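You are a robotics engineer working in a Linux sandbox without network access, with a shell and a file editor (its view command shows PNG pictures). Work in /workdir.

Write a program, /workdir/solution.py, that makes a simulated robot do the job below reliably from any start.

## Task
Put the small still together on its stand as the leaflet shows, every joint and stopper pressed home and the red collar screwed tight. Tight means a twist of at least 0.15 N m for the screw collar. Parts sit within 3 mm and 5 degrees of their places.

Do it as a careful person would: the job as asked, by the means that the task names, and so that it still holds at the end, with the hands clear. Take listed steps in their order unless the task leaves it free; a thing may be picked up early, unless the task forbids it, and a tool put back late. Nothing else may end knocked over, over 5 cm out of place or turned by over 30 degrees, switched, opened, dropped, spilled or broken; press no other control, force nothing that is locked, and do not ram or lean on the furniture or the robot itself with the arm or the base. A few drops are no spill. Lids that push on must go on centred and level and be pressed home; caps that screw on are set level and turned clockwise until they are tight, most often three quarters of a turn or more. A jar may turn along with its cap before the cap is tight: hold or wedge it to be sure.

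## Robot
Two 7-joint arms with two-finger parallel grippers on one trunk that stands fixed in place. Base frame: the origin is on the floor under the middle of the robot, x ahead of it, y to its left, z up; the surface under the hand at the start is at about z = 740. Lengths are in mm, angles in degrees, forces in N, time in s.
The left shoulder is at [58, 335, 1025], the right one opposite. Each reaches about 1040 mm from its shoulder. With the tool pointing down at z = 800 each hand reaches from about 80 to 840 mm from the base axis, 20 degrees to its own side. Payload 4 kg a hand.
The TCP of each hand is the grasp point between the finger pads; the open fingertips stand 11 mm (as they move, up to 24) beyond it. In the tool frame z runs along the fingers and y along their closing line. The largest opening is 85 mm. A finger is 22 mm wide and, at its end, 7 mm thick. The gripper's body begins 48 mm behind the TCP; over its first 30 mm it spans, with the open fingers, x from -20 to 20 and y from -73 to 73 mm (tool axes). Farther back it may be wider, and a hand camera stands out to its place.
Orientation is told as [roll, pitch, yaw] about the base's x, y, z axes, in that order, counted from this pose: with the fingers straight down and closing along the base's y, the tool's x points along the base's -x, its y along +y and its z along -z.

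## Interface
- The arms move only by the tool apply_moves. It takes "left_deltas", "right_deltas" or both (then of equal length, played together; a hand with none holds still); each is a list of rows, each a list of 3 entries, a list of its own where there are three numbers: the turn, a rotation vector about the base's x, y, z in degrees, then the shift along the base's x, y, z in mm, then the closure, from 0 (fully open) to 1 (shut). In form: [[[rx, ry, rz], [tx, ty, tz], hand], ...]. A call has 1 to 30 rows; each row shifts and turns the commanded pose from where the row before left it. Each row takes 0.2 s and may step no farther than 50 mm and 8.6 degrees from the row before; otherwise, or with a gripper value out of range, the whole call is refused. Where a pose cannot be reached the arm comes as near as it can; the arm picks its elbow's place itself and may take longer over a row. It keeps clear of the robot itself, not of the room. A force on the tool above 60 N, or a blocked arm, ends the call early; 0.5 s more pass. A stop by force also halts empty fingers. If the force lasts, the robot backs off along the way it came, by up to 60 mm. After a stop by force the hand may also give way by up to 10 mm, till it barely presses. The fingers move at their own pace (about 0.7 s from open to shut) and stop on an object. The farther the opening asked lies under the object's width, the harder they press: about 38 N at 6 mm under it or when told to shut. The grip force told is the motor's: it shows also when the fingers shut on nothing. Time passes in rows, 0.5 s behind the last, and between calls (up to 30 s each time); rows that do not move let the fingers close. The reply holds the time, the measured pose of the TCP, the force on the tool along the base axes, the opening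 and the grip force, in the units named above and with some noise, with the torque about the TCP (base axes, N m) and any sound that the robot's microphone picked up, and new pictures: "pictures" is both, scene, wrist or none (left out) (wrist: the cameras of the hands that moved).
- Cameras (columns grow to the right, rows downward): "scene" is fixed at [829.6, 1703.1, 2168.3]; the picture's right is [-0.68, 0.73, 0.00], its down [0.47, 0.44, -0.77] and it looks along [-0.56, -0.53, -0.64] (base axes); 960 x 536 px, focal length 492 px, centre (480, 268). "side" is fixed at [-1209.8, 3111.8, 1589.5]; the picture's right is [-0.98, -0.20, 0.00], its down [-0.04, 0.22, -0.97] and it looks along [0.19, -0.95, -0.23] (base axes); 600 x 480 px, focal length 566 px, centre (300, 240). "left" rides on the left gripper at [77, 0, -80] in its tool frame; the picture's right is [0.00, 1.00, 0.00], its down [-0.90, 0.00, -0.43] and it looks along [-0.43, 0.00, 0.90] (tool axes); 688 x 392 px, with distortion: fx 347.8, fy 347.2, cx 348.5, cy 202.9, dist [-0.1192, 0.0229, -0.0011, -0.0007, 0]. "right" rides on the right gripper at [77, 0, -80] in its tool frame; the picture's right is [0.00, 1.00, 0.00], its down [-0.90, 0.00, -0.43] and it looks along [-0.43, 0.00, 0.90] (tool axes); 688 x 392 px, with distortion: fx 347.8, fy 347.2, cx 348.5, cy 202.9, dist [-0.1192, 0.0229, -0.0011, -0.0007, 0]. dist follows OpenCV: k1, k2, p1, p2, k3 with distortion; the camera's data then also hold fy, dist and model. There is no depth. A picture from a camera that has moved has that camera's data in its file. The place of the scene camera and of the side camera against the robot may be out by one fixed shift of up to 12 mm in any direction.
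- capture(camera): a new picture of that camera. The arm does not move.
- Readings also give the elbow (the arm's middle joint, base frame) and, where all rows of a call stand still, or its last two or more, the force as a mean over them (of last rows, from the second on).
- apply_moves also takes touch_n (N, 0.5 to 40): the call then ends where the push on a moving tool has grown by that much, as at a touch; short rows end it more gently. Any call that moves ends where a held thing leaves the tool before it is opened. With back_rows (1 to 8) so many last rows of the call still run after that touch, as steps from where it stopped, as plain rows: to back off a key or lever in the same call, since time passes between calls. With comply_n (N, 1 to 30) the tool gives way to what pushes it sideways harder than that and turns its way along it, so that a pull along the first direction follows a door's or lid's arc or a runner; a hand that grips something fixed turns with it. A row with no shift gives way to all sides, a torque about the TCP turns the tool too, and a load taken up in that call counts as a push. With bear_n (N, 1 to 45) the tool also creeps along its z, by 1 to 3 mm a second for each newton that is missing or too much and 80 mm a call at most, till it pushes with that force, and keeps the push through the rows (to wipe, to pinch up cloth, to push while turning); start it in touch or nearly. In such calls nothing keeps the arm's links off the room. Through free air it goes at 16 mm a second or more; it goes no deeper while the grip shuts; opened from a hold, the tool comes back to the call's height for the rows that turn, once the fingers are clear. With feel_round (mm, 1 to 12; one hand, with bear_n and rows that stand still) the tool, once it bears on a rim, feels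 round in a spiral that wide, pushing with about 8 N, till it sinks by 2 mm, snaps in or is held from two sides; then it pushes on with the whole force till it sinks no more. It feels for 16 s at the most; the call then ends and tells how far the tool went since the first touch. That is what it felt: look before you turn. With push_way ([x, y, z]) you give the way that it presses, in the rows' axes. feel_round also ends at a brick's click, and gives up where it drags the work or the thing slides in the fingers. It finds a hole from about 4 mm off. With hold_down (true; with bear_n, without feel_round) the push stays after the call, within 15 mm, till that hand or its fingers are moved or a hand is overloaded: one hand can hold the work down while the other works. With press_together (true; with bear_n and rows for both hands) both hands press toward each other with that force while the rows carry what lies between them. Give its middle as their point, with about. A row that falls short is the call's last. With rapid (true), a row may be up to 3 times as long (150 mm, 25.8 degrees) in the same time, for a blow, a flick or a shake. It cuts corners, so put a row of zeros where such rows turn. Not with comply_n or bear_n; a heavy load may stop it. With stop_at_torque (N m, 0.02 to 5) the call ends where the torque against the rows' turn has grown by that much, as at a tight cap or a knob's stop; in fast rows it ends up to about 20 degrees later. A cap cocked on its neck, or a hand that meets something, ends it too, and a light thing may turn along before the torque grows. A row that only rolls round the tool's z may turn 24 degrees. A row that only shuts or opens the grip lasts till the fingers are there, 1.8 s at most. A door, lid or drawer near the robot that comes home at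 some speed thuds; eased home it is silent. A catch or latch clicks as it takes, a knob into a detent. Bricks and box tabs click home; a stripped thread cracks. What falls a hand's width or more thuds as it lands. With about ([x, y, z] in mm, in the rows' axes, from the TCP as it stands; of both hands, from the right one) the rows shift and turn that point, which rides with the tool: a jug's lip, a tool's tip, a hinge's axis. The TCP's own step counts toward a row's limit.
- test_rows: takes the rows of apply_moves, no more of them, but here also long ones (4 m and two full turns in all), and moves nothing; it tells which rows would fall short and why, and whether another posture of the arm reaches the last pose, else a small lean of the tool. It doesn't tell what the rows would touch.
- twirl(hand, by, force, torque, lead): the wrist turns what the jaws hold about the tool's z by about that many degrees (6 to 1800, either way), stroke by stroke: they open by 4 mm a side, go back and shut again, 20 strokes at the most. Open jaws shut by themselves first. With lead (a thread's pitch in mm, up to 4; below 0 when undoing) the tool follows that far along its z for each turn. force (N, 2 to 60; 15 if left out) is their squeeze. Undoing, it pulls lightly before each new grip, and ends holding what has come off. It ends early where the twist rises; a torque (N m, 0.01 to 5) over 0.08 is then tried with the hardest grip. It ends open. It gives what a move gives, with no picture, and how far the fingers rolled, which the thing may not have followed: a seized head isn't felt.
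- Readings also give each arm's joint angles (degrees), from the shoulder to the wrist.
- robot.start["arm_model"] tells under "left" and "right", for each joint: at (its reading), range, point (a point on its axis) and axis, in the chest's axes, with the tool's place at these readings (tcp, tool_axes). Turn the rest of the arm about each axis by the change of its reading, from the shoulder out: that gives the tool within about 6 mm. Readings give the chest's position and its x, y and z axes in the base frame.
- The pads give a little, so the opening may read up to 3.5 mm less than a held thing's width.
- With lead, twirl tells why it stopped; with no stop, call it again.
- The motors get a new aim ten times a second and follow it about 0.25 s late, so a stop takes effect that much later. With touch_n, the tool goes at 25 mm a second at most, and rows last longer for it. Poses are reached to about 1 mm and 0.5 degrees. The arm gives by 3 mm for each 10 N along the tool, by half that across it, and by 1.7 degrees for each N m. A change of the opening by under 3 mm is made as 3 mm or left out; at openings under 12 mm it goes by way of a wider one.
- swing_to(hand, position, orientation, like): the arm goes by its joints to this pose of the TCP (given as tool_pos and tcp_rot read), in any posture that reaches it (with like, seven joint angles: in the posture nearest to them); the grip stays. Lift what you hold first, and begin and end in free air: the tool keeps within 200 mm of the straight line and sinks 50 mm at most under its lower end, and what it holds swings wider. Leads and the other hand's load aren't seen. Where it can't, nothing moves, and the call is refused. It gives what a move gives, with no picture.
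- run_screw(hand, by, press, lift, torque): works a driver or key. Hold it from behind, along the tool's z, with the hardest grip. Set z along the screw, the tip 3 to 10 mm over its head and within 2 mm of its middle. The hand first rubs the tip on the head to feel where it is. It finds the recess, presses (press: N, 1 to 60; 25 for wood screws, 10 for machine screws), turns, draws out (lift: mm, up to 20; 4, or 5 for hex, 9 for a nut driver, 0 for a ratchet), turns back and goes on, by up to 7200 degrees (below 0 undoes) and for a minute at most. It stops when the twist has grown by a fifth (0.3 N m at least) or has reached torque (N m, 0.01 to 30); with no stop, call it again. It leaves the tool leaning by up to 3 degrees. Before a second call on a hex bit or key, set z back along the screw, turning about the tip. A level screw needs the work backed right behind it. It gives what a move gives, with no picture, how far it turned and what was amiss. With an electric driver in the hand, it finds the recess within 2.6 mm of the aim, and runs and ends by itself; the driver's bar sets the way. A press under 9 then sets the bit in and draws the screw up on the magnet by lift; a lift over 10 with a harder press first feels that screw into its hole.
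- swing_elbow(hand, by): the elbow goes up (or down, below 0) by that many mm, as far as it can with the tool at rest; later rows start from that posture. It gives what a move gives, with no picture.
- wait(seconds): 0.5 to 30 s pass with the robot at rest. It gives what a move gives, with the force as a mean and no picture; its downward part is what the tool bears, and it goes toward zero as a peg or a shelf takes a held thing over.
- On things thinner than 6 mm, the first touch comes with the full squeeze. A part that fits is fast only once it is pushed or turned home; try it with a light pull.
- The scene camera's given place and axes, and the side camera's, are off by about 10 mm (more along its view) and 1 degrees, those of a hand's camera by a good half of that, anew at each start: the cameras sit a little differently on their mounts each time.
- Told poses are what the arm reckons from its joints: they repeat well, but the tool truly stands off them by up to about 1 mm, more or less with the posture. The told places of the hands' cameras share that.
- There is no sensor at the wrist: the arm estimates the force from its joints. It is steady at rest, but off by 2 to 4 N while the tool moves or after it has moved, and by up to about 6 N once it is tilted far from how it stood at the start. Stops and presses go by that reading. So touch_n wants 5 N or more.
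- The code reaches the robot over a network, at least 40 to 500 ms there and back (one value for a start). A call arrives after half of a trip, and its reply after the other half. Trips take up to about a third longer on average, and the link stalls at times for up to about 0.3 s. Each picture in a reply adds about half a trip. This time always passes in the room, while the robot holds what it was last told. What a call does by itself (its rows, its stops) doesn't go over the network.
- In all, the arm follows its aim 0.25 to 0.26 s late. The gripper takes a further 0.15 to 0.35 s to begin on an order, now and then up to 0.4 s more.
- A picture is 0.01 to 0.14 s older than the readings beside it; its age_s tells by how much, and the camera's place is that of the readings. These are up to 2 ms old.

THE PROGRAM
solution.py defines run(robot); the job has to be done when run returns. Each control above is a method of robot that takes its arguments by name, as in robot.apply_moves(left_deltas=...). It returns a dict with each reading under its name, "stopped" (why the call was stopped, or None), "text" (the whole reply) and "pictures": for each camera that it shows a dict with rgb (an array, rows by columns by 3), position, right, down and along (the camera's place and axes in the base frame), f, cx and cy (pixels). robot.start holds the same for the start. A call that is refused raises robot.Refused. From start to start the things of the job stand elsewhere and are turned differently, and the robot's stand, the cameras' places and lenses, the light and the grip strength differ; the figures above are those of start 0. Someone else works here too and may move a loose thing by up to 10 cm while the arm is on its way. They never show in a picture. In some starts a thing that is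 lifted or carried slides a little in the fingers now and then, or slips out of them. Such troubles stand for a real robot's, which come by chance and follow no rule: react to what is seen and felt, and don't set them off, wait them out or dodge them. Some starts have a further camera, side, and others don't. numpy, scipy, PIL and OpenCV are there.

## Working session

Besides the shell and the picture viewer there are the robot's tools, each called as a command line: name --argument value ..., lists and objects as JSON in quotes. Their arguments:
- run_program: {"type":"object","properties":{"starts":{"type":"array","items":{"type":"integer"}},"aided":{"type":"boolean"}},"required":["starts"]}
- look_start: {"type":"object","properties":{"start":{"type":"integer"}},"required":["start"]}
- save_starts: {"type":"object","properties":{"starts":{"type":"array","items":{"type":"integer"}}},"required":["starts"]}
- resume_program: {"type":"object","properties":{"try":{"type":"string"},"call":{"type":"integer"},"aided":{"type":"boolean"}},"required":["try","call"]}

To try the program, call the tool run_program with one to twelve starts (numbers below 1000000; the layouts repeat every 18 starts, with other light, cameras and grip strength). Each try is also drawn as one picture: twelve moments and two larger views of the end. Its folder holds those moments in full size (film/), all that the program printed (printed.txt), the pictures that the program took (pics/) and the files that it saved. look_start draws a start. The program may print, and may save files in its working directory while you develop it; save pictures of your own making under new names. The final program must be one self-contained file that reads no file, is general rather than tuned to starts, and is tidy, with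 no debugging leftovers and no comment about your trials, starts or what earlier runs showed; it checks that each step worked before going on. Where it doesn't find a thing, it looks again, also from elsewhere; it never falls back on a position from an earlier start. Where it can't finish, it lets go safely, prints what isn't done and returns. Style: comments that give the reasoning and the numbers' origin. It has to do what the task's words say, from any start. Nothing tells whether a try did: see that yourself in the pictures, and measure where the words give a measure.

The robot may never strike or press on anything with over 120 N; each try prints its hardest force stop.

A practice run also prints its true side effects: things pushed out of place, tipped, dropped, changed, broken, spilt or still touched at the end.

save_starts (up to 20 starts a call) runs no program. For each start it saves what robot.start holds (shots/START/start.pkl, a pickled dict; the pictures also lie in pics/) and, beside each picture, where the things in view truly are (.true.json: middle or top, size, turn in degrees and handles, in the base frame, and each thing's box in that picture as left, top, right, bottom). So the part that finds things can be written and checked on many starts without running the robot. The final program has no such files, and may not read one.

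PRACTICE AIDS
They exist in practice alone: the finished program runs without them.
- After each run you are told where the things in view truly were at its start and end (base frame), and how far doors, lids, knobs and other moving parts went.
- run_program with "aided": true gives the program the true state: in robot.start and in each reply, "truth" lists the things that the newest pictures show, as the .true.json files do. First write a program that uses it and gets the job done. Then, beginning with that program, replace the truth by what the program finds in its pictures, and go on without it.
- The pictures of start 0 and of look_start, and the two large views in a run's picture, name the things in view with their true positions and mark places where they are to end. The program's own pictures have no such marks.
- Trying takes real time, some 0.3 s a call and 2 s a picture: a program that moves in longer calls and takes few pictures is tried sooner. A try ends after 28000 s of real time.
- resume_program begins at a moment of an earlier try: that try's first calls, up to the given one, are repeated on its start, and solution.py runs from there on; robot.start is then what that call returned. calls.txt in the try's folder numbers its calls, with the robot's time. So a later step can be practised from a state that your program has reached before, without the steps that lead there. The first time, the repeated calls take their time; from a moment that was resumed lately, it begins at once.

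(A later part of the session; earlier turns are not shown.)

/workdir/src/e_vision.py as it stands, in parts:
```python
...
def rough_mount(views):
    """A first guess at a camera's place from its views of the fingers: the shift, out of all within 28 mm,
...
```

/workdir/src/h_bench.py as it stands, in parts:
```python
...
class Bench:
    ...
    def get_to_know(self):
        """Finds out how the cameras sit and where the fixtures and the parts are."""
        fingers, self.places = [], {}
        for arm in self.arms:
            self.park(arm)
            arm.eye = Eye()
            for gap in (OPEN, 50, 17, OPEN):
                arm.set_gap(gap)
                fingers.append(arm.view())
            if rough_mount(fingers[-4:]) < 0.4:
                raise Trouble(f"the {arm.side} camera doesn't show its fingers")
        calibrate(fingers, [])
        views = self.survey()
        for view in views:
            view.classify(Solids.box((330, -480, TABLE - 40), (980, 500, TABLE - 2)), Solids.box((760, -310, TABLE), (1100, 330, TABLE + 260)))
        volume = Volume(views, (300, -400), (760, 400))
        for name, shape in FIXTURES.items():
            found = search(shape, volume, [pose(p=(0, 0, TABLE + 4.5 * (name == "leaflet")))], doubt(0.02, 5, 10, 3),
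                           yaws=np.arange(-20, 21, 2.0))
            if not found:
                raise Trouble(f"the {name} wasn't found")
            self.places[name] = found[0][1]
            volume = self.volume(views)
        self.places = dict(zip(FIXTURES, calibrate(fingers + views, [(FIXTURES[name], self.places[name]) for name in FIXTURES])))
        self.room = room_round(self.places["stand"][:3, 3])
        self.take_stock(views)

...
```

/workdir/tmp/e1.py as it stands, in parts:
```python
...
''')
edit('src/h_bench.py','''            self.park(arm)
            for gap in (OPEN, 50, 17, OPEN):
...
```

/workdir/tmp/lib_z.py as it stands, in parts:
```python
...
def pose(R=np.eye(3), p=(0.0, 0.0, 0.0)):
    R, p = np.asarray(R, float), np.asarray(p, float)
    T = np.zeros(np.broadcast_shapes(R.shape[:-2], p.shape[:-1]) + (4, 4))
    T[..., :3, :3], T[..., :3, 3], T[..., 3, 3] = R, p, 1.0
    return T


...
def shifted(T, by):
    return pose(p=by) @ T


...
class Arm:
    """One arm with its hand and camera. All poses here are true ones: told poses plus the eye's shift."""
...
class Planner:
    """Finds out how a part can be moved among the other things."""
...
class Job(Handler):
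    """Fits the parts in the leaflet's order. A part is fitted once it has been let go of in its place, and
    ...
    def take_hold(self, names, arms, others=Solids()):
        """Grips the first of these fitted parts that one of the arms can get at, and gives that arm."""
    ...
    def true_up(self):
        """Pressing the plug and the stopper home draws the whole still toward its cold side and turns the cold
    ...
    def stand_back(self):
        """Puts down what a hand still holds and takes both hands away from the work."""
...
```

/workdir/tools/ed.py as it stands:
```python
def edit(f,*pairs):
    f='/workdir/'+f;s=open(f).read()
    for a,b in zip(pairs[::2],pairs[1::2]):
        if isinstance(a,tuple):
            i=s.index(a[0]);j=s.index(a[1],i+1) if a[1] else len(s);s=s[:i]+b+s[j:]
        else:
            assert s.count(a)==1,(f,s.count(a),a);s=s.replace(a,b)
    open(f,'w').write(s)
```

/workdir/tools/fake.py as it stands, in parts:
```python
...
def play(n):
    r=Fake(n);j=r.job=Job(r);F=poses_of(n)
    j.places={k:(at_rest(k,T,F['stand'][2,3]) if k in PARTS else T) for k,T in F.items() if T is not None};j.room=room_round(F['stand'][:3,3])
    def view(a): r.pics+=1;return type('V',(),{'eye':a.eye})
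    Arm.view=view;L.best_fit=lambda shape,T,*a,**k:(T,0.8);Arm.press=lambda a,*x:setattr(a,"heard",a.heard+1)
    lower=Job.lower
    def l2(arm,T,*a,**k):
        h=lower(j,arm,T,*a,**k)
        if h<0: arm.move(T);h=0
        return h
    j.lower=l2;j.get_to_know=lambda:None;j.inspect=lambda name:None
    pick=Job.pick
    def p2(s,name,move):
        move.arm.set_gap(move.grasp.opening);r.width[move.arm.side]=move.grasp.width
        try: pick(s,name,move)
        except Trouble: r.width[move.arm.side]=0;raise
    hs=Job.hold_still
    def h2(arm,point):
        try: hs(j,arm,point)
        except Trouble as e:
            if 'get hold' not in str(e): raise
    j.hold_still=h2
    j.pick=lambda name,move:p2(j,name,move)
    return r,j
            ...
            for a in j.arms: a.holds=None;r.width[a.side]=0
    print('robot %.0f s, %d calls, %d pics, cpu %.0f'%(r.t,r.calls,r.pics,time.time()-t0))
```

```bash
cd /workdir && cat src/f_motion.py src/d_things.py
```

```text
# ---------------------------------------------------------------- moving

class Trouble(Exception):
    """A step didn't work out; the text says how."""


class NoWay(Trouble):
    """No free way was found; the arm stands in free air."""


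def hand_balls(*gaps):
    """The hand at these openings as balls (x, y, z, radius) in the tool frame; the fingertips' corners are sharp."""
    balls = []
    for gap, s in itertools.product(gaps, (1, -1)):
        tip, y = fingertip(gap), gap / 2
        balls += [(x, s * (y + 3.75), tip - z, 3.75) for x in (-7.3, 0, 7.3) for z in (3.75, 11, 18, 26, 34)]
        balls += [(x, s * (y + out), tip - 0.3, 0.3) for x in (-10.7, 0, 10.7) for out in (0.3, 6.8)]
        balls += [(x, s * (y + 9.5), tip - z, 4.5) for x in (-4, 4) for z in (10, 18, 26, 34)]
        balls += [(x, s * (y + out), tip - z, 9) for x in (-11, 0, 11) for out, z in ((9.2, 46), (23, 52))]
        balls += [(x, s * (y + 20 + (85 - gap) * k), tip - z, 12) for x in (-8, 8) for k, z in ((0.1, 68), (0.2, 88))]
    balls += [(x, y, -76, 11) for x in (-9, 9) for y in (-18, 0, 18)]
    balls += [(0, 0, -z, r) for z, r in ((108, 42), (135, 42), (170, 42), (210, 44), (250, 48))]
    # The camera on its stalk, and the housing that stands out behind it.
    balls += [(80, -10, -95, 20), (80, 10, -95, 20), (53, 0, -110, 13), *((52, y, -150, 24) for y in (-28, 0, 28))]
    return np.array(balls)


def part_balls(name):
    """A part as a row of balls inside each of its pieces and small ones round both rims of it."""
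    balls = []
    for r in PARTS[name].rods:
        length, R = np.linalg.norm(r.b - r.a), frame(r.b - r.a, [0.8, 0.6, 0.01])
        size, around = min(max(r.ra, r.rb), length / 2), level(np.linspace(0, 360, 3 + int(r.rb / 2.5), endpoint=False)) @ R.T
        balls += [(*p, size) for p in np.linspace(r.a + size * R[:, 2], r.b - size * R[:, 2], int(np.ceil(length / 15)))]
        balls += [(*p, 1.0) for p in (*(r.a + (r.ra - 1) * around), *(r.b + (r.rb - 1) * around))]
    return np.array(balls)


def room_for(balls, T, solids, far=40.0):
    """The least distance to the solids of the balls, carried by each of the poses."""
    T, best = np.asarray(T), [[]]
    for some in np.array_split(T.reshape(-1, 4, 4), 1 + T.size * len(balls) // 1_000_000):
        best.append((solids.distance(carry(some, balls[:, :3]), far + 50) - balls[:, 3]).min(-1))
    return np.minimum(np.concatenate(best), far).reshape(T.shape[:-2])


def between(T0, T1, share):
    """Poses at these shares of the straight way from T0 to T1."""
    share = np.asarray(share, float)[..., None]
    return pose(turn(share * turn_of(T1[:3, :3] @ T0[:3, :3].T)) @ T0[:3, :3], T0[:3, 3] + share * (T1[:3, 3] - T0[:3, 3]))


class Arm:
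    """One arm with its hand and camera. All poses here are true ones: told poses plus the eye's shift."""
    SWIVELS = np.array([0, 20, -20, 45, -45, 70, -70.0])
    STIFFNESS = 1.6  # N for each mm that the aim lies beyond a touch, as measured on the bench

    def __init__(self, robot, side):
        self.robot, self.side, self.sign = robot, side, 1 if side == "left" else -1
        self.kin, self.eye, self.other = Kinematics(robot.start, side), Eye(), None
        self.closure, self.lag, self.random = 0.0, np.zeros(3), np.random.default_rng(0)
        self.holds, self.grip = None, None  # a part's name and its pose in the tool
        self.claim = Solids()  # the room that its next moves need
        self.heard, self.unloaded = 0, 0.0  # the snaps in its replies; the upward force read before a touch
        self.note(robot.start)

    def note(self, reply):
        self.told, self.q = told_pose(reply, self.side), np.array(reply[self.side + "_joint angles"], float)
        self.gap, self.force = reply[self.side + "_finger_gap"], np.array(reply[self.side + "_wrist_force"])

    def call(self, control, **arguments):
        """Runs one of the robot's controls, listens for joints that snap home and watches over what both hands hold."""
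        try:
            reply = getattr(self.robot, control)(**arguments)
        except self.robot.Refused as refusal:
            raise NoWay(f"{control} was refused: {refusal}") from None
        self.heard += sum(line.count("snap") for line in reply["text"].splitlines() if line.startswith("heard"))
        if control == "capture":
            return reply
        self.note(reply)
        self.other.note(reply)
        for arm in (self, self.other):
            # Fingers that get to the opening asked of them hold nothing.
            if arm.holds and arm.gap < OPEN * (1 - arm.closure) + 0.6:
                name, arm.holds = arm.holds, None
                raise Trouble(f"the {name} slipped out of the fingers")
        # A thing also "leaves the tool" where it only slides, or where both fingertips had pressed on it.
        if reply["stopped"] and control != "twirl" and not any(why in reply["stopped"] for why in ("was asked", "left the tool")):
            raise Trouble(f"the {self.side} arm was {reply['stopped']}")
        return reply

    @property
    def snaps(self):
        return self.heard + self.other.heard

    @property
    def T(self):
        return shifted(self.told, self.eye.shift + self.lag)

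    def view(self):
        view = View(self.call("capture", camera=self.side)["pictures"][self.side], self.eye, self.gap)
        # The told places of tool and camera differ by one shift, which is averaged here.
        self.lag += 0.3 * (view.told[:3, 3] - self.told[:3, 3] - self.lag)
        return view

    def rows(self, rows, **options):
        """Plays rows of a turn and a shift each; tells whether they ended at a touch."""
        rows = [[[float(v) for v in rotation], [float(v) for v in shift], float(self.closure)] for rotation, shift in rows]
        return bool(self.call("apply_moves", **{self.side + "_deltas": rows}, **options)["stopped"])

    def move(self, T, step=20.0, touch=None):
        """Goes straight to T in rows of at most that many mm, or till the push on the tool has grown by
        touch N. Tells whether it stopped short; after a touch the arm lets up."""
        rotation, shift = turn_of(T[:3, :3] @ self.T[:3, :3].T), T[:3, 3] - self.T[:3, 3]
        # A turn of one degree moves the ends of a held part by up to 1.5 mm.
        count = int(max(1, np.ceil(np.linalg.norm(shift) / step), np.ceil(np.linalg.norm(rotation) / min(6, step / 1.5))))
        return any(self.rows([(rotation / count, shift / count)] * min(30, count - done), **{"touch_n": touch} if touch else {})
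                   for done in range(0, count, 30))

    def settle(self, T):
        """Goes to T and makes up for what the arm falls short."""
        for _ in range(3):
            self.move(T, step=8)
            if np.linalg.norm(T[:3, 3] - self.T[:3, 3]) < 0.25:
                break
        self.unloaded = self.force[2]

    def press(self, force, give, step=3.0):
        """From a touch, pushes down till something snaps home, that force is met or the tool has sunk by
        give, and lets up again."""
        top, snaps, pushed = self.T[2, 3], self.snaps, 0.0
        while self.snaps == snaps and self.force[2] - self.unloaded < force and top - self.T[2, 3] < give and pushed < give + force:
            more = np.clip((force + 1 - self.force[2] + self.unloaded) / self.STIFFNESS, 1, step)
            self.rows([(NONE, -more * Z), (NONE, NONE), (NONE, NONE)])
            pushed += more
        # First the arm's own give is taken back, then that of the glassware.
        self.rows([(NONE, (pushed - top + self.T[2, 3] - 0.5) / 3 * Z)] * 3)
        for _ in range(3):
            if self.force[2] - self.unloaded > 4:
                self.rows([(NONE, min(2, (self.force[2] - self.unloaded - 1) / self.STIFFNESS) * Z), (NONE, NONE)])

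    def set_gap(self, gap):
        self.closure = float(np.clip(1 - gap / OPEN, 0, 1))
        self.rows([(NONE, NONE)])

    def swing(self, q, T=None, piece=60):
        """Goes by the joints to q, in pieces short enough for swing_to to keep to that line."""
        q0, count = self.q, int(np.ceil(np.abs(q - self.q).max() / piece + 1e-6))
        for i in range(1, count + 1):
            like = q0 + (q - q0) * i / count
            goal = shifted(T, -self.eye.shift - self.lag) if T is not None and i == count else self.kin.forward(like)[0]
            try:
                aim = dict(hand=self.side, position=goal[:3, 3].tolist(), orientation=told_angles(goal), like=like.tolist())
                if self.call("swing_to", **aim)["stopped"]:
                    self.call("swing_to", **aim)
            except NoWay:
                if piece < 20:
                    raise
                return self.swing(q, T, piece / 4)

    def solids(self, *without, q=None):
        """The arm as it stands, or as it would in the posture q."""
        T, joints, _ = self.kin.forward(self.q if q is None else q)
        T, joints = self.T if q is None else T, joints[[1, 3, 5]]
        links = [Solids.cylinder(a - 50 * unit(b - a), b + 50 * unit(b - a), 55) for a, b in zip(joints, joints[1:])]
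        held = [PARTS[self.holds].solids.at(T @ self.grip)] if self.holds not in (None, *without) else []
        camera = Solids.union([Solids.box((35, -22, -118), (97, 22, -78)), Solids.box((30, -44, -170), (72, 44, -130))])
        return Solids.union([*links, hand_solids(self.gap).at(T), camera.at(T), *held])

    def sweep(self, q, way):
        """All that the arm takes up as it goes through these poses from the posture q."""
        return Solids.union(self.solids(q=(q := self.kin.follow(q, T)[0])) for T in way)

    def balls(self):
        """The hand and what it holds."""
        if not self.holds:
            return hand_balls(self.gap)
        held = part_balls(self.holds)
        return np.concatenate([hand_balls(self.gap), np.c_[carry(self.grip, held[:, :3]), held[:, 3]]])

    def link_room(self, q, solids):
        """The least distance of upper arm and forearm to the solids, and of the hand to the arm's own foot."""
        T, points, _ = self.kin.forward(q)
        share = np.linspace(0.25, 1, 4)[:, None]
        links = np.concatenate([points[..., [i], :] + share * (points[..., [i + 2], :] - points[..., [i], :]) for i in (1, 3)], -2)
        foot = Solids.cylinder(self.kin.shoulder - 300 * Z, self.kin.shoulder + 80 * Z, 70)
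        own = foot.distance(carry(T, [(0, 0, z) for z in (0, -100, -200, -300)])).min(-1) - 60
        return np.minimum(solids.distance(links, 160).min(-1) - 55, own)

    def rooms(self, q, solids):
        """For each posture, the distance to the solids of each ball and last of the links, up to 40 mm."""
        balls = self.balls()
        each = solids.distance(carry(self.kin.forward(q)[0], balls[:, :3]), 90) - balls[:, 3]
        return np.minimum(np.concatenate([each, self.link_room(q, solids)[..., None] - 10], -1), 40)

    def room(self, q, solids):
        return self.rooms(q, solids).min(-1)

    def strain(self, T):
        """A quick guess at the cost that reach() would find for each pose."""
        swivel, flip = (a.ravel() for a in np.meshgrid(self.SWIVELS, (1, -1)))
        q, ok = self.kin.postures(T[..., None, :, :], swivel, flip)
        return np.where(ok & (self.kin.slack(q) > 9), np.abs(swivel) / 30 + self.awkward(q), np.inf).min(-1)

    def awkward(self, q):
        # Near a joint's end the arm would swing its elbow out by itself; a straight wrist spins.
        return np.maximum(0, 30 - self.kin.slack(q)) / 6 + np.maximum(0, 25 - np.abs(q[..., 5])) / 5

    def reach(self, ways, solids):
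        """For each way (n x k poses, gone through by straight moves) the best posture at its first pose,
        and that posture's cost, which is infinite where there is none."""
        swivel, flip = (a.ravel() for a in np.meshgrid(self.SWIVELS, (1, -1)))
        q, ok = self.kin.postures(ways[:, :1], swivel, flip)
        way, kind = np.nonzero(ok)
        cost, now = np.abs(swivel[kind]) / 30, q[way, kind]
        first = now = self.kin.follow(now, ways[way, 0])[0] if len(way) else now
        for k in range(ways.shape[1] if len(way) else 0):
            now, fine = self.kin.follow(now, ways[way, k])
            slack, room = self.kin.slack(now), self.link_room(now, solids)
            hard = self.awkward(now) + np.maximum(0, 70 - room) / 20
            cost = cost + np.where(fine & (slack > 9) & (room > 30), hard / ways.shape[1], np.inf)
        costs = np.full(ok.shape, np.inf)
        costs[way, kind], q[way, kind] = cost, first
        best = np.arange(len(q)), np.argmin(costs + np.abs(q - self.q).sum(-1) / 400, 1)
        return q[best], costs[best]

    def path(self, goal, solids):
        """Postures that lead to the goal by straight lines in the joints, clear of the solids."""
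        ends = np.array([self.q, goal])
        spare = self.rooms(ends, solids) - 2

        def free(a, b):
            q = np.linspace(a, b, 2 + int(np.abs(b - a).max() / 1.5))
            # Each ball keeps 25 mm, but less near an end where it has less itself.
            away = np.maximum(0, np.abs(q[:, None] - ends).max(-1, keepdims=True) - 4)
            need = np.minimum(25, (spare + 0.8 * away).min(1))
            return np.all(self.rooms(q[::6], solids) >= need[::6]) and np.all(self.rooms(q, solids) >= need)
        if free(*ends):
            return [goal]
        # A tree grows from either end, mostly toward postures with the hand raised, till the two meet.
        random, trees = self.random, [[(q, None)] for q in ends]
        for attempt in range(400):
            tree, other = trees[attempt % 2], trees[1 - attempt % 2]
            aim = ends[0] + random.uniform(-0.1, 1.1) * (ends[1] - ends[0]) + random.normal(0, 8 + attempt / 8, 7)
            aim = np.clip(aim - [0, random.uniform(0, 25), 0, 0, 0, 0, 0], self.kin.low + 10, self.kin.high - 10)
            near = min(tree, key=lambda node: np.linalg.norm(node[0] - aim))
            aim = near[0] + (aim - near[0]) * min(1, random.uniform(15, 70) / np.abs(aim - near[0]).max())
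            if self.kin.slack(aim) > 5 and free(near[0], aim):
                tree.append((aim, near))
                meet = min(other, key=lambda node: np.linalg.norm(node[0] - aim))
                if free(aim, meet[0]):
                    break
        else:
            raise NoWay(f"no free way for the {self.side} arm")

        def trail(node):
            return [node[0], *trail(node[1])] if node else []
        steps = trail(tree[-1])[::-1] + trail(meet)
        steps, short = steps if tree is trees[0] else steps[::-1], []
        while len(steps) > 1:
            steps = steps[next(i for i in range(len(steps) - 1, 0, -1) if i == 1 or free(steps[0], steps[i])):]
            short.append(steps[0])
        return short

    def back_off(self, solids):
        """Draws the hand back along its fingers till it is clear, as far as the arm reaches."""
        way = self.T @ pose(p=-np.outer(np.arange(20, 121, 10.0), Z))
        q, reached = self.kin.follow(np.tile(self.q, (len(way), 1)), way, 6)
        way = way[:max(1, np.cumprod(reached & (self.kin.slack(q) > 6)).sum())]
        T = way[np.argmax(room_for(self.balls(), way, solids, 28))]
        if self.move(T, step=8):
            self.move(T, step=8)
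        self.claim = Solids()

    def travel(self, q, T, solids):
        """Goes to the pose T in the posture q; where room is short there, it comes down from above."""
        over, reached = self.kin.follow(q, shifted(T, 35 * Z))
        roomier = reached and self.room(over, solids) - 5 > self.room(q, solids) < 25
        for step in self.path(over, solids) if roomier else self.path(q, solids)[:-1]:
            self.swing(step)
        self.swing(q, T)


# ---------------------------------------------------------------- the things of the job
# Sizes are measured on the parts. A part's frame has its origin at the middle of its lower end and
# its z upward as it sits in the still; x points to its side branch, where it has one.

def cone(z=0.0, x=0.0):
    return rod(z, z + 21, 9.3, "white", x, foot=8.0)


def socket(top, x=0.0, length=22.0, r=12.3):
    return rod(top - length, top, r, "white", x, bore=r - 2.4)


TABLE = 740.0  # told by the task
SPAN = 120.0  # between the two pegs, and so between the bridge's legs
PARTS = {
    "heating block": Shape([rod(0, 40, 28.3, rim="white", bore=22)]),
    "cork mat": Shape([rod(0, 8, 28.8, "brown", bore=8.5)]),
    "flask": Shape([rod(0, 52, 20), rod(52, 61, 16), socket(82)]),
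    "cooling block": Shape([rod(0, 38, 25.8, "blue", rim="white", bore=17.5)]),
    "column": Shape([cone(), rod(21, 28, 16.5), rod(28, 130, 11.5), socket(151)]),
    "receiver": Shape([rod(0, 44, 16), socket(68)]),
    "gauze": Shape([rod(0, 88, 6.8, "copper")]),
    "adaptor": Shape([cone(), rod(21, 40, 12), socket(61), tube((10, 0, 28), (44, 0, 28), 5),
                      rod(22, 39, 10, x=45), socket(56, x=45, length=17, r=10.2)]),
    "sleeve": Shape([rod(0, 65, 21.9, "yellow", rim="white", bore=14.7)]),
    "condenser": Shape([cone(), rod(21, 88, 16), socket(109), *(tube((16, 0, z), (29.7, 0, z), 3.6, "green") for z in (32.4, 75))],
                       probes=[((0, 0, z), "blue") for z in range(35, 80, 6)]),
    "drying tube": Shape([rod(0, 16, 7.2, "white", foot=6.3), rod(16, 55, 11), rod(20, 50, 9.2, "brown"), rod(55, 69, 9)]),
    "bridge": Shape([cone(), rod(21, 40, 12), socket(60, length=20), tube((10, 0, 29), (110, 0, 49), 6),
                     cone(7, SPAN), rod(28, 67, 12, x=SPAN), rod(67, 80, 9, x=SPAN)]),
    "plug": Shape([rod(0.5, 10, 4.8, "green"), rod(10, 21.8, 8.8, "green")]),
    "bush": Shape([rod(0, 14, 6.3, "white", bore=3.3)]),
    "stopper": Shape([rod(0, 17, 6.9, "purple", foot=5.9), rod(17, 30.8, 11.5, "purple")]),
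    "collar": Shape([rod(0, 21, 13, "red", rim="white", bore=4.2)]),
    "thermometer": Shape([rod(0, 46, 3), rod(46, 56, 7, "black"), rod(56, 103, 2.7, "white")]),
}
PARTS["flask"].band(39.5, 43.5, 20, "red")  # this tells it from the receiver
HOT_TIP = np.array([SPAN, 0, 7])  # the end of the bridge's cone for the column
SQUAT = ("heating block", "cork mat", "cooling block")  # too wide to lie on their sides
BRANCHED = ("adaptor", "condenser", "bridge")  # all others are round about their z
# Tilt and roll of the rests that are not plain: on both ends, on a branch, on a thicker end.
RESTS = {"adaptor": [(29, 0), (90, 87), (90, -87)], "bridge": [(3, 0), (90, 90), (90, -90)], "column": [(92, 0)],
         "condenser": [(90, roll) for roll in (66, -66, 85, -85)], "stopper": [(72, 0)]}
IN_RACK = {"gauze": 4.0, "thermometer": 4.0, "bush": 26.0, "collar": 26.0}  # their lower ends above the table

# The stand and the racks have their origin on the table under their middle and their length along y.
STAND_TOP, RACK_TOP = 20.5, 26.0
STAND = Shape(boxes=[Solids.box((-50, -125, 0), (50, 125, STAND_TOP)), Solids.box((-12, -146, 0), (12, 146, 9)),
                     *(Solids.cylinder((0, y, 0), (0, y, 37), 8) for y in (SPAN / 2, -SPAN / 2))])
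STAND.circle(np.array([0, SPAN / 2, STAND_TOP]), Z, -36, "white", FACE)
STAND.slab(49.75, 124.5, STAND_TOP, "white", "white")
STAND.probes += [((x * s, y * t, STAND_TOP), "not white") for x, y in ((68, 90), (36, 142)) for s in (1, -1) for t in (1, -1)]


def rack(half_x, half_y):
    shape = Shape(boxes=[Solids.box((-half_x, -half_y, 0), (half_x, half_y, RACK_TOP))])
    shape.slab(half_x + 0.1, half_y + 0.1, RACK_TOP, "white", "brown")
    shape.probes += [((0, s * (half_y + 15), RACK_TOP), "not brown") for s in (1, -1)]
    shape.probes += [((s * (half_x + 15), y, RACK_TOP), "not brown") for s in (1, -1) for y in (-80, 80)]
    return shape


LONG_RACK, WIDE_RACK = rack(28, 140), rack(58, 125)

# The leaflet's origin is the middle of its lower edge; it leans away from the robot.
LEAN = turn([0, 28.8, 0])
LEAFLET = Shape(boxes=[Solids.box((0, -210, 0), (8, 210, 298)).at(pose(LEAN)), Solids.box((0, -210, -5), (195, 210, 2)),
                       Solids.box((60, -180, 0), (195, 180, 110))])
LEAFLET.line((0, -200, 0), (0, 200, 0), -LEAN[:, 0], -LEAN[:, 2], "white", 24)
for _y in (-210, 210):
    LEAFLET.line(LEAN @ (0, _y, 10), LEAN @ (0, _y, 150), -LEAN[:, 0], np.sign(_y) * Y, "white", 10)
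LEAFLET.probes += [(LEAN @ (0, y, z), "white") for y in (-204, -100, 0, 100, 204) for z in (6, 60)]
LEAFLET.probes += [((-6, y, 0), "not white") for y in (-190, -100, 0, 100, 190)]
LEAFLET.probes += [((10, y, 20), "not white") for y in (-220, 220)]
FIXTURES = {"stand": STAND, "leaflet": LEAFLET, "wide rack": WIDE_RACK, "long rack": LONG_RACK}
SHAPES = {**FIXTURES, **PARTS}

# The pieces by which a part may be held, as numbers of its rods; and for a grasp of a short part from
# end to end, the heights of its ends and the radius of the smaller one.
HANDLES = {"heating block": [0], "cork mat": [0], "flask": [0, 2], "cooling block": [0], "column": [0, 2, 3],
           "receiver": [0, 1], "gauze": [0], "adaptor": [0, 2, 5], "sleeve": [0], "condenser": [0, 1, 2],
           "drying tube": [1, 3], "bridge": [2, 3, 5], "plug": [1], "bush": [0], "stopper": [1], "collar": [0],
           "thermometer": [1, 2]}
ENDS = {"plug": (0.5, 21.8, 4.8), "stopper": (0, 30.8, 5.9), "bush": (0, 14, 6.3), "drying tube": (0, 69, 6.3),
        "adaptor": (0, 61, 8), "collar": (0, 21, 9), "cork mat": (0, 8, 28), "heating block": (0, 40, 28),
        "cooling block": (0, 38, 25)}


# How far under a part's width the fingers are sent: the foam and the rubber give 1 mm for 4 and for
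# 9 N and have to stay round; all other parts get the full squeeze.
SQUEEZE = {**dict.fromkeys(PARTS, 15.0), "sleeve": 4.5, "bush": 3.5}
PLAY = ("stand", "heating block", "cork mat", "cooling block", "gauze", "sleeve")  # not centred by a joint


@dataclass
class Step:
    """The part goes straight down onto or into its base, till its origin is at seat in the base's frame."""
    name: str
    base: str
    seat: tuple
    depth: float  # how far the two overlap then
    press: float = 0.0  # the push that sends a joint or stopper home
    yaw: float = None  # the heading of a branched part's x
    short: float = 0.0  # how far above its seat the fingers have to let go of it


# The leaflet's order. A ground joint snaps home at about 16 N.
STEPS = [
    Step("heating block", "stand", (0, SPAN / 2, STAND_TOP + 1.5), 15),
    Step("cork mat", "stand", (0, -SPAN / 2, STAND_TOP + 1.5), 15),
    Step("flask", "heating block", (0, 0, 14), 26),
    Step("cooling block", "stand", (0, -SPAN / 2, STAND_TOP + 9.5), 7),
    Step("column", "flask", (0, 0, 61), 21, press=25),
    Step("receiver", "cooling block", (0, 0, 14), 24),
    Step("gauze", "column", (0, 0, 28.5), 122.5, short=46),
    Step("adaptor", "receiver", (0, 0, 47), 21, press=25, yaw=-90),
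    Step("sleeve", "column", (0, 0, 28), 123),
    Step("condenser", "adaptor", (0, 0, 40), 21, press=25, yaw=0),
    Step("drying tube", "adaptor", (45, 0, 40), 16, press=25),
    Step("bridge", "condenser", (0, 0, 88.5), 21, press=25, yaw=90),
    Step("plug", "drying tube", (0, 0, 59), 10, press=25),
    Step("bush", "bridge", (SPAN, 0, 75), 5),
    Step("stopper", "bridge", (0, 0, 43), 17, press=25),
    Step("collar", "bridge", (SPAN, 0, 70.3), 19, short=7.5),
    Step("thermometer", "collar", (0, 0, -27), 48),
]


# ---------------------------------------------------------------- the hand

OPEN = 85.0
CAMERA = pose(frame([-0.4305, 0, 0.9026], Y), [77, 0, -80])  # the told place of a hand's camera


def fingertip(gap):
    """How far the fingertips stand beyond the TCP: a 57.5 mm link carries them from 11 to 24 mm."""
    return np.sqrt(57.5 ** 2 - (gap / 2 - 5.5) ** 2) - 33.0


def hand_solids(gap):
    tip, solids = fingertip(gap), []
    for s in (1, -1):
        y = s * gap / 2
        solids += [Solids.box((-11, y, tip - 38), (11, y + s * 7.5, tip)),
                   Solids.box((-8, y, tip - 50), (8, y + s * 14, tip - 5)),
                   Solids.box((-20, y, tip - 62), (20, y + s * 18, tip - 37)),
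                   Solids.box((-14, y, tip - 85), (14, y + s * 32, tip - 42)),
                   Solids.box((-20, s * 8, -80), (20, y + s * 14, tip - 58))]
    return Solids.union([*solids, Solids.cylinder((0, 0, -330), (0, 0, -70), 46)])


def finger_shape(gap):
    """The dark outline of the pads and the light strips on their sides, as the hand's camera sees them."""
    tip, shape = fingertip(gap), Shape()
    for s in (1, -1):
        y = s * gap / 2
        shape.line((-7, y, tip), (7, y, tip), -s * Y, Z, "black", 5)
        shape.line((-11, y, tip - 28), (-11, y, tip - 5), -s * Y, -X, "black", 7)
        shape.line((11, y + s * 1.5, tip - 34), (11, y + s * 1.5, tip - 5), X, -s * Y, "white", 7)
        shape.line((11, y + s * 6.6, tip - 34), (11, y + s * 6.6, tip - 12), X, s * Y, "white", 6)
        shape.line((11, y + s * 3, tip - 37.5), (11, y + s * 6, tip - 37.5), X, -Z, "white", 3)
    return shape
```

```bash
cd /workdir && PYTHONPATH=tools python - <<'E'
from ed import edit
edit('src/h_bench.py', "rough_mount(fingers[-4:]) < 0.4", "rough_mount(fingers[-4:]) < 0.3")
edit('tools/fake.py', """    hs=Job.hold_still
    def h2(arm,point):
        try: hs(j,arm,point)
        except Trouble as e:
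            if 'get hold' not in str(e): raise
    j.hold_still=h2
""", """    sg=Arm.set_gap
    def th(names,arms,*o):
        def sg2(a,gap):
            sg(a,gap)
        plan=Planner.move
        def mv(pl,*a,**k):
            m=plan(pl,*a,**k)
            if m: j._m=m
            return m
        Planner.move=mv
        def sg2(a,gap):
            if hasattr(j,'_m') and a is j._m.arm and gap<j._m.grasp.width: r.width[a.side]=j._m.grasp.width
            sg(a,gap)
        Arm.set_gap=sg2
        try: return Job.take_hold(j,names,arms,*o)
        finally: Planner.move=plan;Arm.set_gap=sg;j.__dict__.pop('_m',None)
    j.take_hold=th
    rel=Job.release
    def r2(arm,opening):
        r.width[arm.side]=0;rel(j,arm,opening)
    j.release=r2
""", """    print('robot %.0f s""", """    for err in (pose(p=(0,-2.5,0)),'turn',None):
        def meas(name,T,*a,**k):
            if err is None: return T,0.8
            if isinstance(err,str): return (shifted(T,3*X) if name=='plug' else T),0.8
            return err@T,0.8
        j.measure=meas
        try: print('true_up',j.true_up())
        except Trouble as e: print('!! true_up',repr(e))
    j.stand_back()
    print('robot %.0f s""")
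E
(timeout 500 python tools/fake.py 0 5 > tmp/f1.txt 2>&1 &  timeout 500 python tools/fake.py 9 14 > tmp/f2.txt 2>&1; wait); cat tmp/f1.txt tmp/f2.txt
```

```text
== layout 0
  cornered? cooling block 0.5 0.5
  cornered? column 4.9 4.9
  cornered? receiver 0.7 0.7
  cornered? adaptor 3.8 3.7
  cornered? bridge 0.9 0.9
  cornered? plug 1.3 1.3
  cornered? stopper 0.6 0.6
heating block left True 0.1 [544.9  72.9 762.2] -15.0 tilts 0.0 0.0
cork mat right True 3.0 [544.9 -47.1 762.2] 135.0 tilts 0.0 0.0
flask left True 0.7 [544.9  72.9 776.2] 15.0 tilts 0.0 0.0
cooling block left True 0.3 [544.9 -47.1 770.2] 120.0 tilts 0.0 0.0
column left True 7.5 [544.9  72.9 837.2] -105.0 tilts 34.2 75.0
receiver right True 0.6 [544.9 -47.1 784.2] 105.0 tilts 0.0 0.0
gauze left True 3.6 [544.9  72.9 911.7] 150.0 tilts 0.0 0.0
adaptor right True 0.9 [544.9 -47.1 831.2] -90.0 tilts 0.0 0.0
sleeve left True 0.9 [544.9  72.9 865.2] 90.0 tilts 0.0 0.0
condenser right True 2.6 [544.9 -47.1 871.2] 0.0 tilts 45.0 45.0
drying tube right True 3.1 [544.9 -92.1 871.2] 90.0 tilts 15.0 75.0
bridge left False 6.5 [386.4 310.9 740.6] -30.0 tilts 21.1 73.5
bridge left True 0.5 [544.9 -47.1 959.7] 90.0 tilts 6.7 3.7
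plug right True 5.8 [544.9 -92.1 930.2] 75.0 tilts 0.0 90.0
bush right True 4.3 [ 544.9   72.9 1034.7] 120.0 tilts 15.0 15.0
stopper right True 3.8 [ 544.9  -47.1 1002.7] -30.0 tilts 27.0 45.0
collar right True 2.5 [ 544.9   72.9 1037.5] 150.0 tilts 15.0 15.0
thermometer right True 1.2 [ 544.9   72.9 1003. ] 75.0 tilts 15.0 15.0
true_up False
true_up False
true_up True
robot 1301 s, 585 calls, 117 pics, cpu 82
== layout 5
  cornered? heating block 0.2 0.2
  cornered? cork mat 2.4 2.4
  cornered? flask 0.5 0.5
  cornered? cooling block 0.2 0.2
  cornered? column 1.2 1.2
  cornered? condenser 1.3 1.3
  cornered? bridge 1.3 1.3
heating block left True 0.1 [595.1 121.1 762.1] -45.0 tilts 0.0 0.0
cork mat right True 3.0 [595.1   1.1 762.1] -135.0 tilts 0.0 0.0
flask left True 0.7 [595.1 121.1 776.1] 150.0 tilts 0.0 0.0
cooling block right True 0.2 [595.1   1.1 770.1] 75.0 tilts 0.0 0.0
column left True 2.9 [595.1 121.1 837.1] -90.0 tilts 17.0 75.0
receiver right True 0.6 [595.1   1.1 784.1] 0.0 tilts 0.0 0.0
gauze left True 3.6 [595.1 121.1 911.6] -30.0 tilts 15.0 15.0
adaptor right False 7.8 [386.2 -84.3 752.6] 30.0 tilts 30.0 30.0
adaptor right True 4.4 [595.1   1.1 831.1] -165.0 tilts 30.0 60.0
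sleeve left True 0.9 [595.1 121.1 865.1] 30.0 tilts 0.0 0.0
condenser right True 3.4 [595.1   1.1 871.1] 0.0 tilts 46.9 45.0
drying tube right True 3.7 [595.1 -43.9 871.1] 75.0 tilts 0.0 90.0
bridge left True 0.8 [595.1   1.1 959.6] 90.0 tilts 6.7 3.7
plug right True 5.2 [595.1 -43.9 930.1] 75.0 tilts 15.0 75.0
bush right True 5.9 [ 595.1  121.1 1034.6] 75.0 tilts 45.0 45.0
stopper right True 4.3 [ 595.1    1.1 1002.6] 90.0 tilts 3.0 75.0
collar right True 3.5 [ 595.1  121.1 1037.4] -75.0 tilts 30.0 30.0
thermometer right True 1.7 [ 595.1  121.1 1002.9] 120.0 tilts 30.0 30.0
true_up False
true_up False
true_up True
robot 1357 s, 612 calls, 119 pics, cpu 59
== layout 9
  cornered? heating block 0.4 0.4
  cornered? flask 0.6 0.6
  cornered? cooling block 0.4 0.4
  cornered? adaptor 2.9 3.6
  cornered? condenser 1.3 1.3
  cornered? drying tube 2.5 0.7
  cornered? bridge 0.6 0.9
  cornered? plug 1.2 1.4
heating block left True 0.1 [594.6  22.6 762.2] 30.0 tilts 0.0 0.0
cork mat right True 3.0 [594.5 -97.4 762.2] -90.0 tilts 0.0 0.0
flask left True 0.7 [594.6  22.6 776.2] -15.0 tilts 0.0 0.0
cooling block right True 0.1 [594.5 -97.4 770.2] -15.0 tilts 0.0 0.0
column left True 1.9 [594.6  22.6 837.2] 15.0 tilts 32.0 60.0
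receiver right True 1.2 [594.5 -97.4 784.2] 105.0 tilts 0.0 0.0
gauze left True 3.6 [594.6  22.6 911.7] 60.0 tilts 15.0 15.0
adaptor right True 0.5 [594.5 -97.4 831.2] -90.0 tilts 0.0 0.0
sleeve left True 1.2 [594.6  22.6 865.2] 15.0 tilts 0.0 0.0
condenser right True 5.4 [594.5 -97.4 871.2] 0.0 tilts 21.1 75.0
drying tube right True 3.0 [ 594.5 -142.4  871.2] 75.0 tilts 15.0 75.0
bridge right False 8.6 [ 501.9 -280.   740.6] 180.0 tilts 21.1 73.5
bridge right True 0.4 [594.5 -97.4 959.7] 90.0 tilts 8.3 11.3
plug right True 7.1 [ 594.5 -142.4  930.2] 60.0 tilts 15.0 105.0
bush right True 4.1 [ 594.5   22.6 1034.7] -150.0 tilts 15.0 15.0
stopper right True 4.3 [ 594.5  -97.4 1002.7] 75.0 tilts 3.0 75.0
collar right True 2.3 [ 594.5   22.6 1037.5] 105.0 tilts 15.0 15.0
thermometer right True 1.2 [ 594.5   22.6 1003. ] -135.0 tilts 15.0 15.0
true_up False
true_up False
true_up True
robot 1323 s, 600 calls, 117 pics, cpu 74
== layout 14
  cornered? heating block 0.3 0.3
  cornered? adaptor 1.3 1.3
  cornered? condenser 0.6 0.6
  cornered? drying tube 6.5 6.5
  cornered? plug 1.1 1.4
heating block left True 0.2 [544.1 -28.4 762. ] 45.0 tilts 0.0 0.0
cork mat right True 3.5 [ 543.8 -148.4  762. ] 0.0 tilts 15.0 15.0
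flask left True 1.1 [544.1 -28.4 776. ] 0.0 tilts 15.0 15.0
cooling block right True 0.5 [ 543.8 -148.4  770. ] 0.0 tilts 15.0 15.0
column left True 5.7 [544.1 -28.4 837. ] -75.0 tilts 17.0 75.0
receiver right True 0.6 [ 543.8 -148.4  784. ] 45.0 tilts 0.0 0.0
gauze left True 3.7 [544.1 -28.4 911.5] 45.0 tilts 15.0 15.0
adaptor right True 6.1 [ 543.8 -148.4  831. ] 165.0 tilts 0.0 90.0
sleeve left True 1.2 [544.1 -28.4 865. ] -15.0 tilts 30.0 30.0
condenser right True 3.2 [ 543.8 -148.4  871. ] 0.0 tilts 45.0 45.0
drying tube right True 9.7 [ 543.8 -193.4  871. ] 105.0 tilts 15.0 90.0
bridge left False 7.0 [406.4 410.9 740.4] -30.0 tilts 21.1 73.5
bridge left True 1.1 [ 543.8 -148.4  959.5] 90.0 tilts 21.7 18.7
plug right True 6.3 [ 543.8 -193.4  930. ] 75.0 tilts 0.0 90.0
bush right True 4.2 [ 543.8  -28.4 1034.5] 45.0 tilts 15.0 15.0
stopper right False 10.0 [ 432.7 -427.3  745.6] -60.0 tilts 14.7 14.5
stopper right True 4.1 [ 543.8 -148.4 1002.5] -45.0 tilts 12.0 60.0
collar right True 2.4 [ 543.8  -28.4 1037.3] 45.0 tilts 15.0 15.0
thermometer right True 0.7 [ 543.8  -28.4 1002.8] 45.0 tilts 15.0 15.0
true_up False
true_up False
true_up True
robot 1402 s, 633 calls, 124 pics, cpu 83
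```

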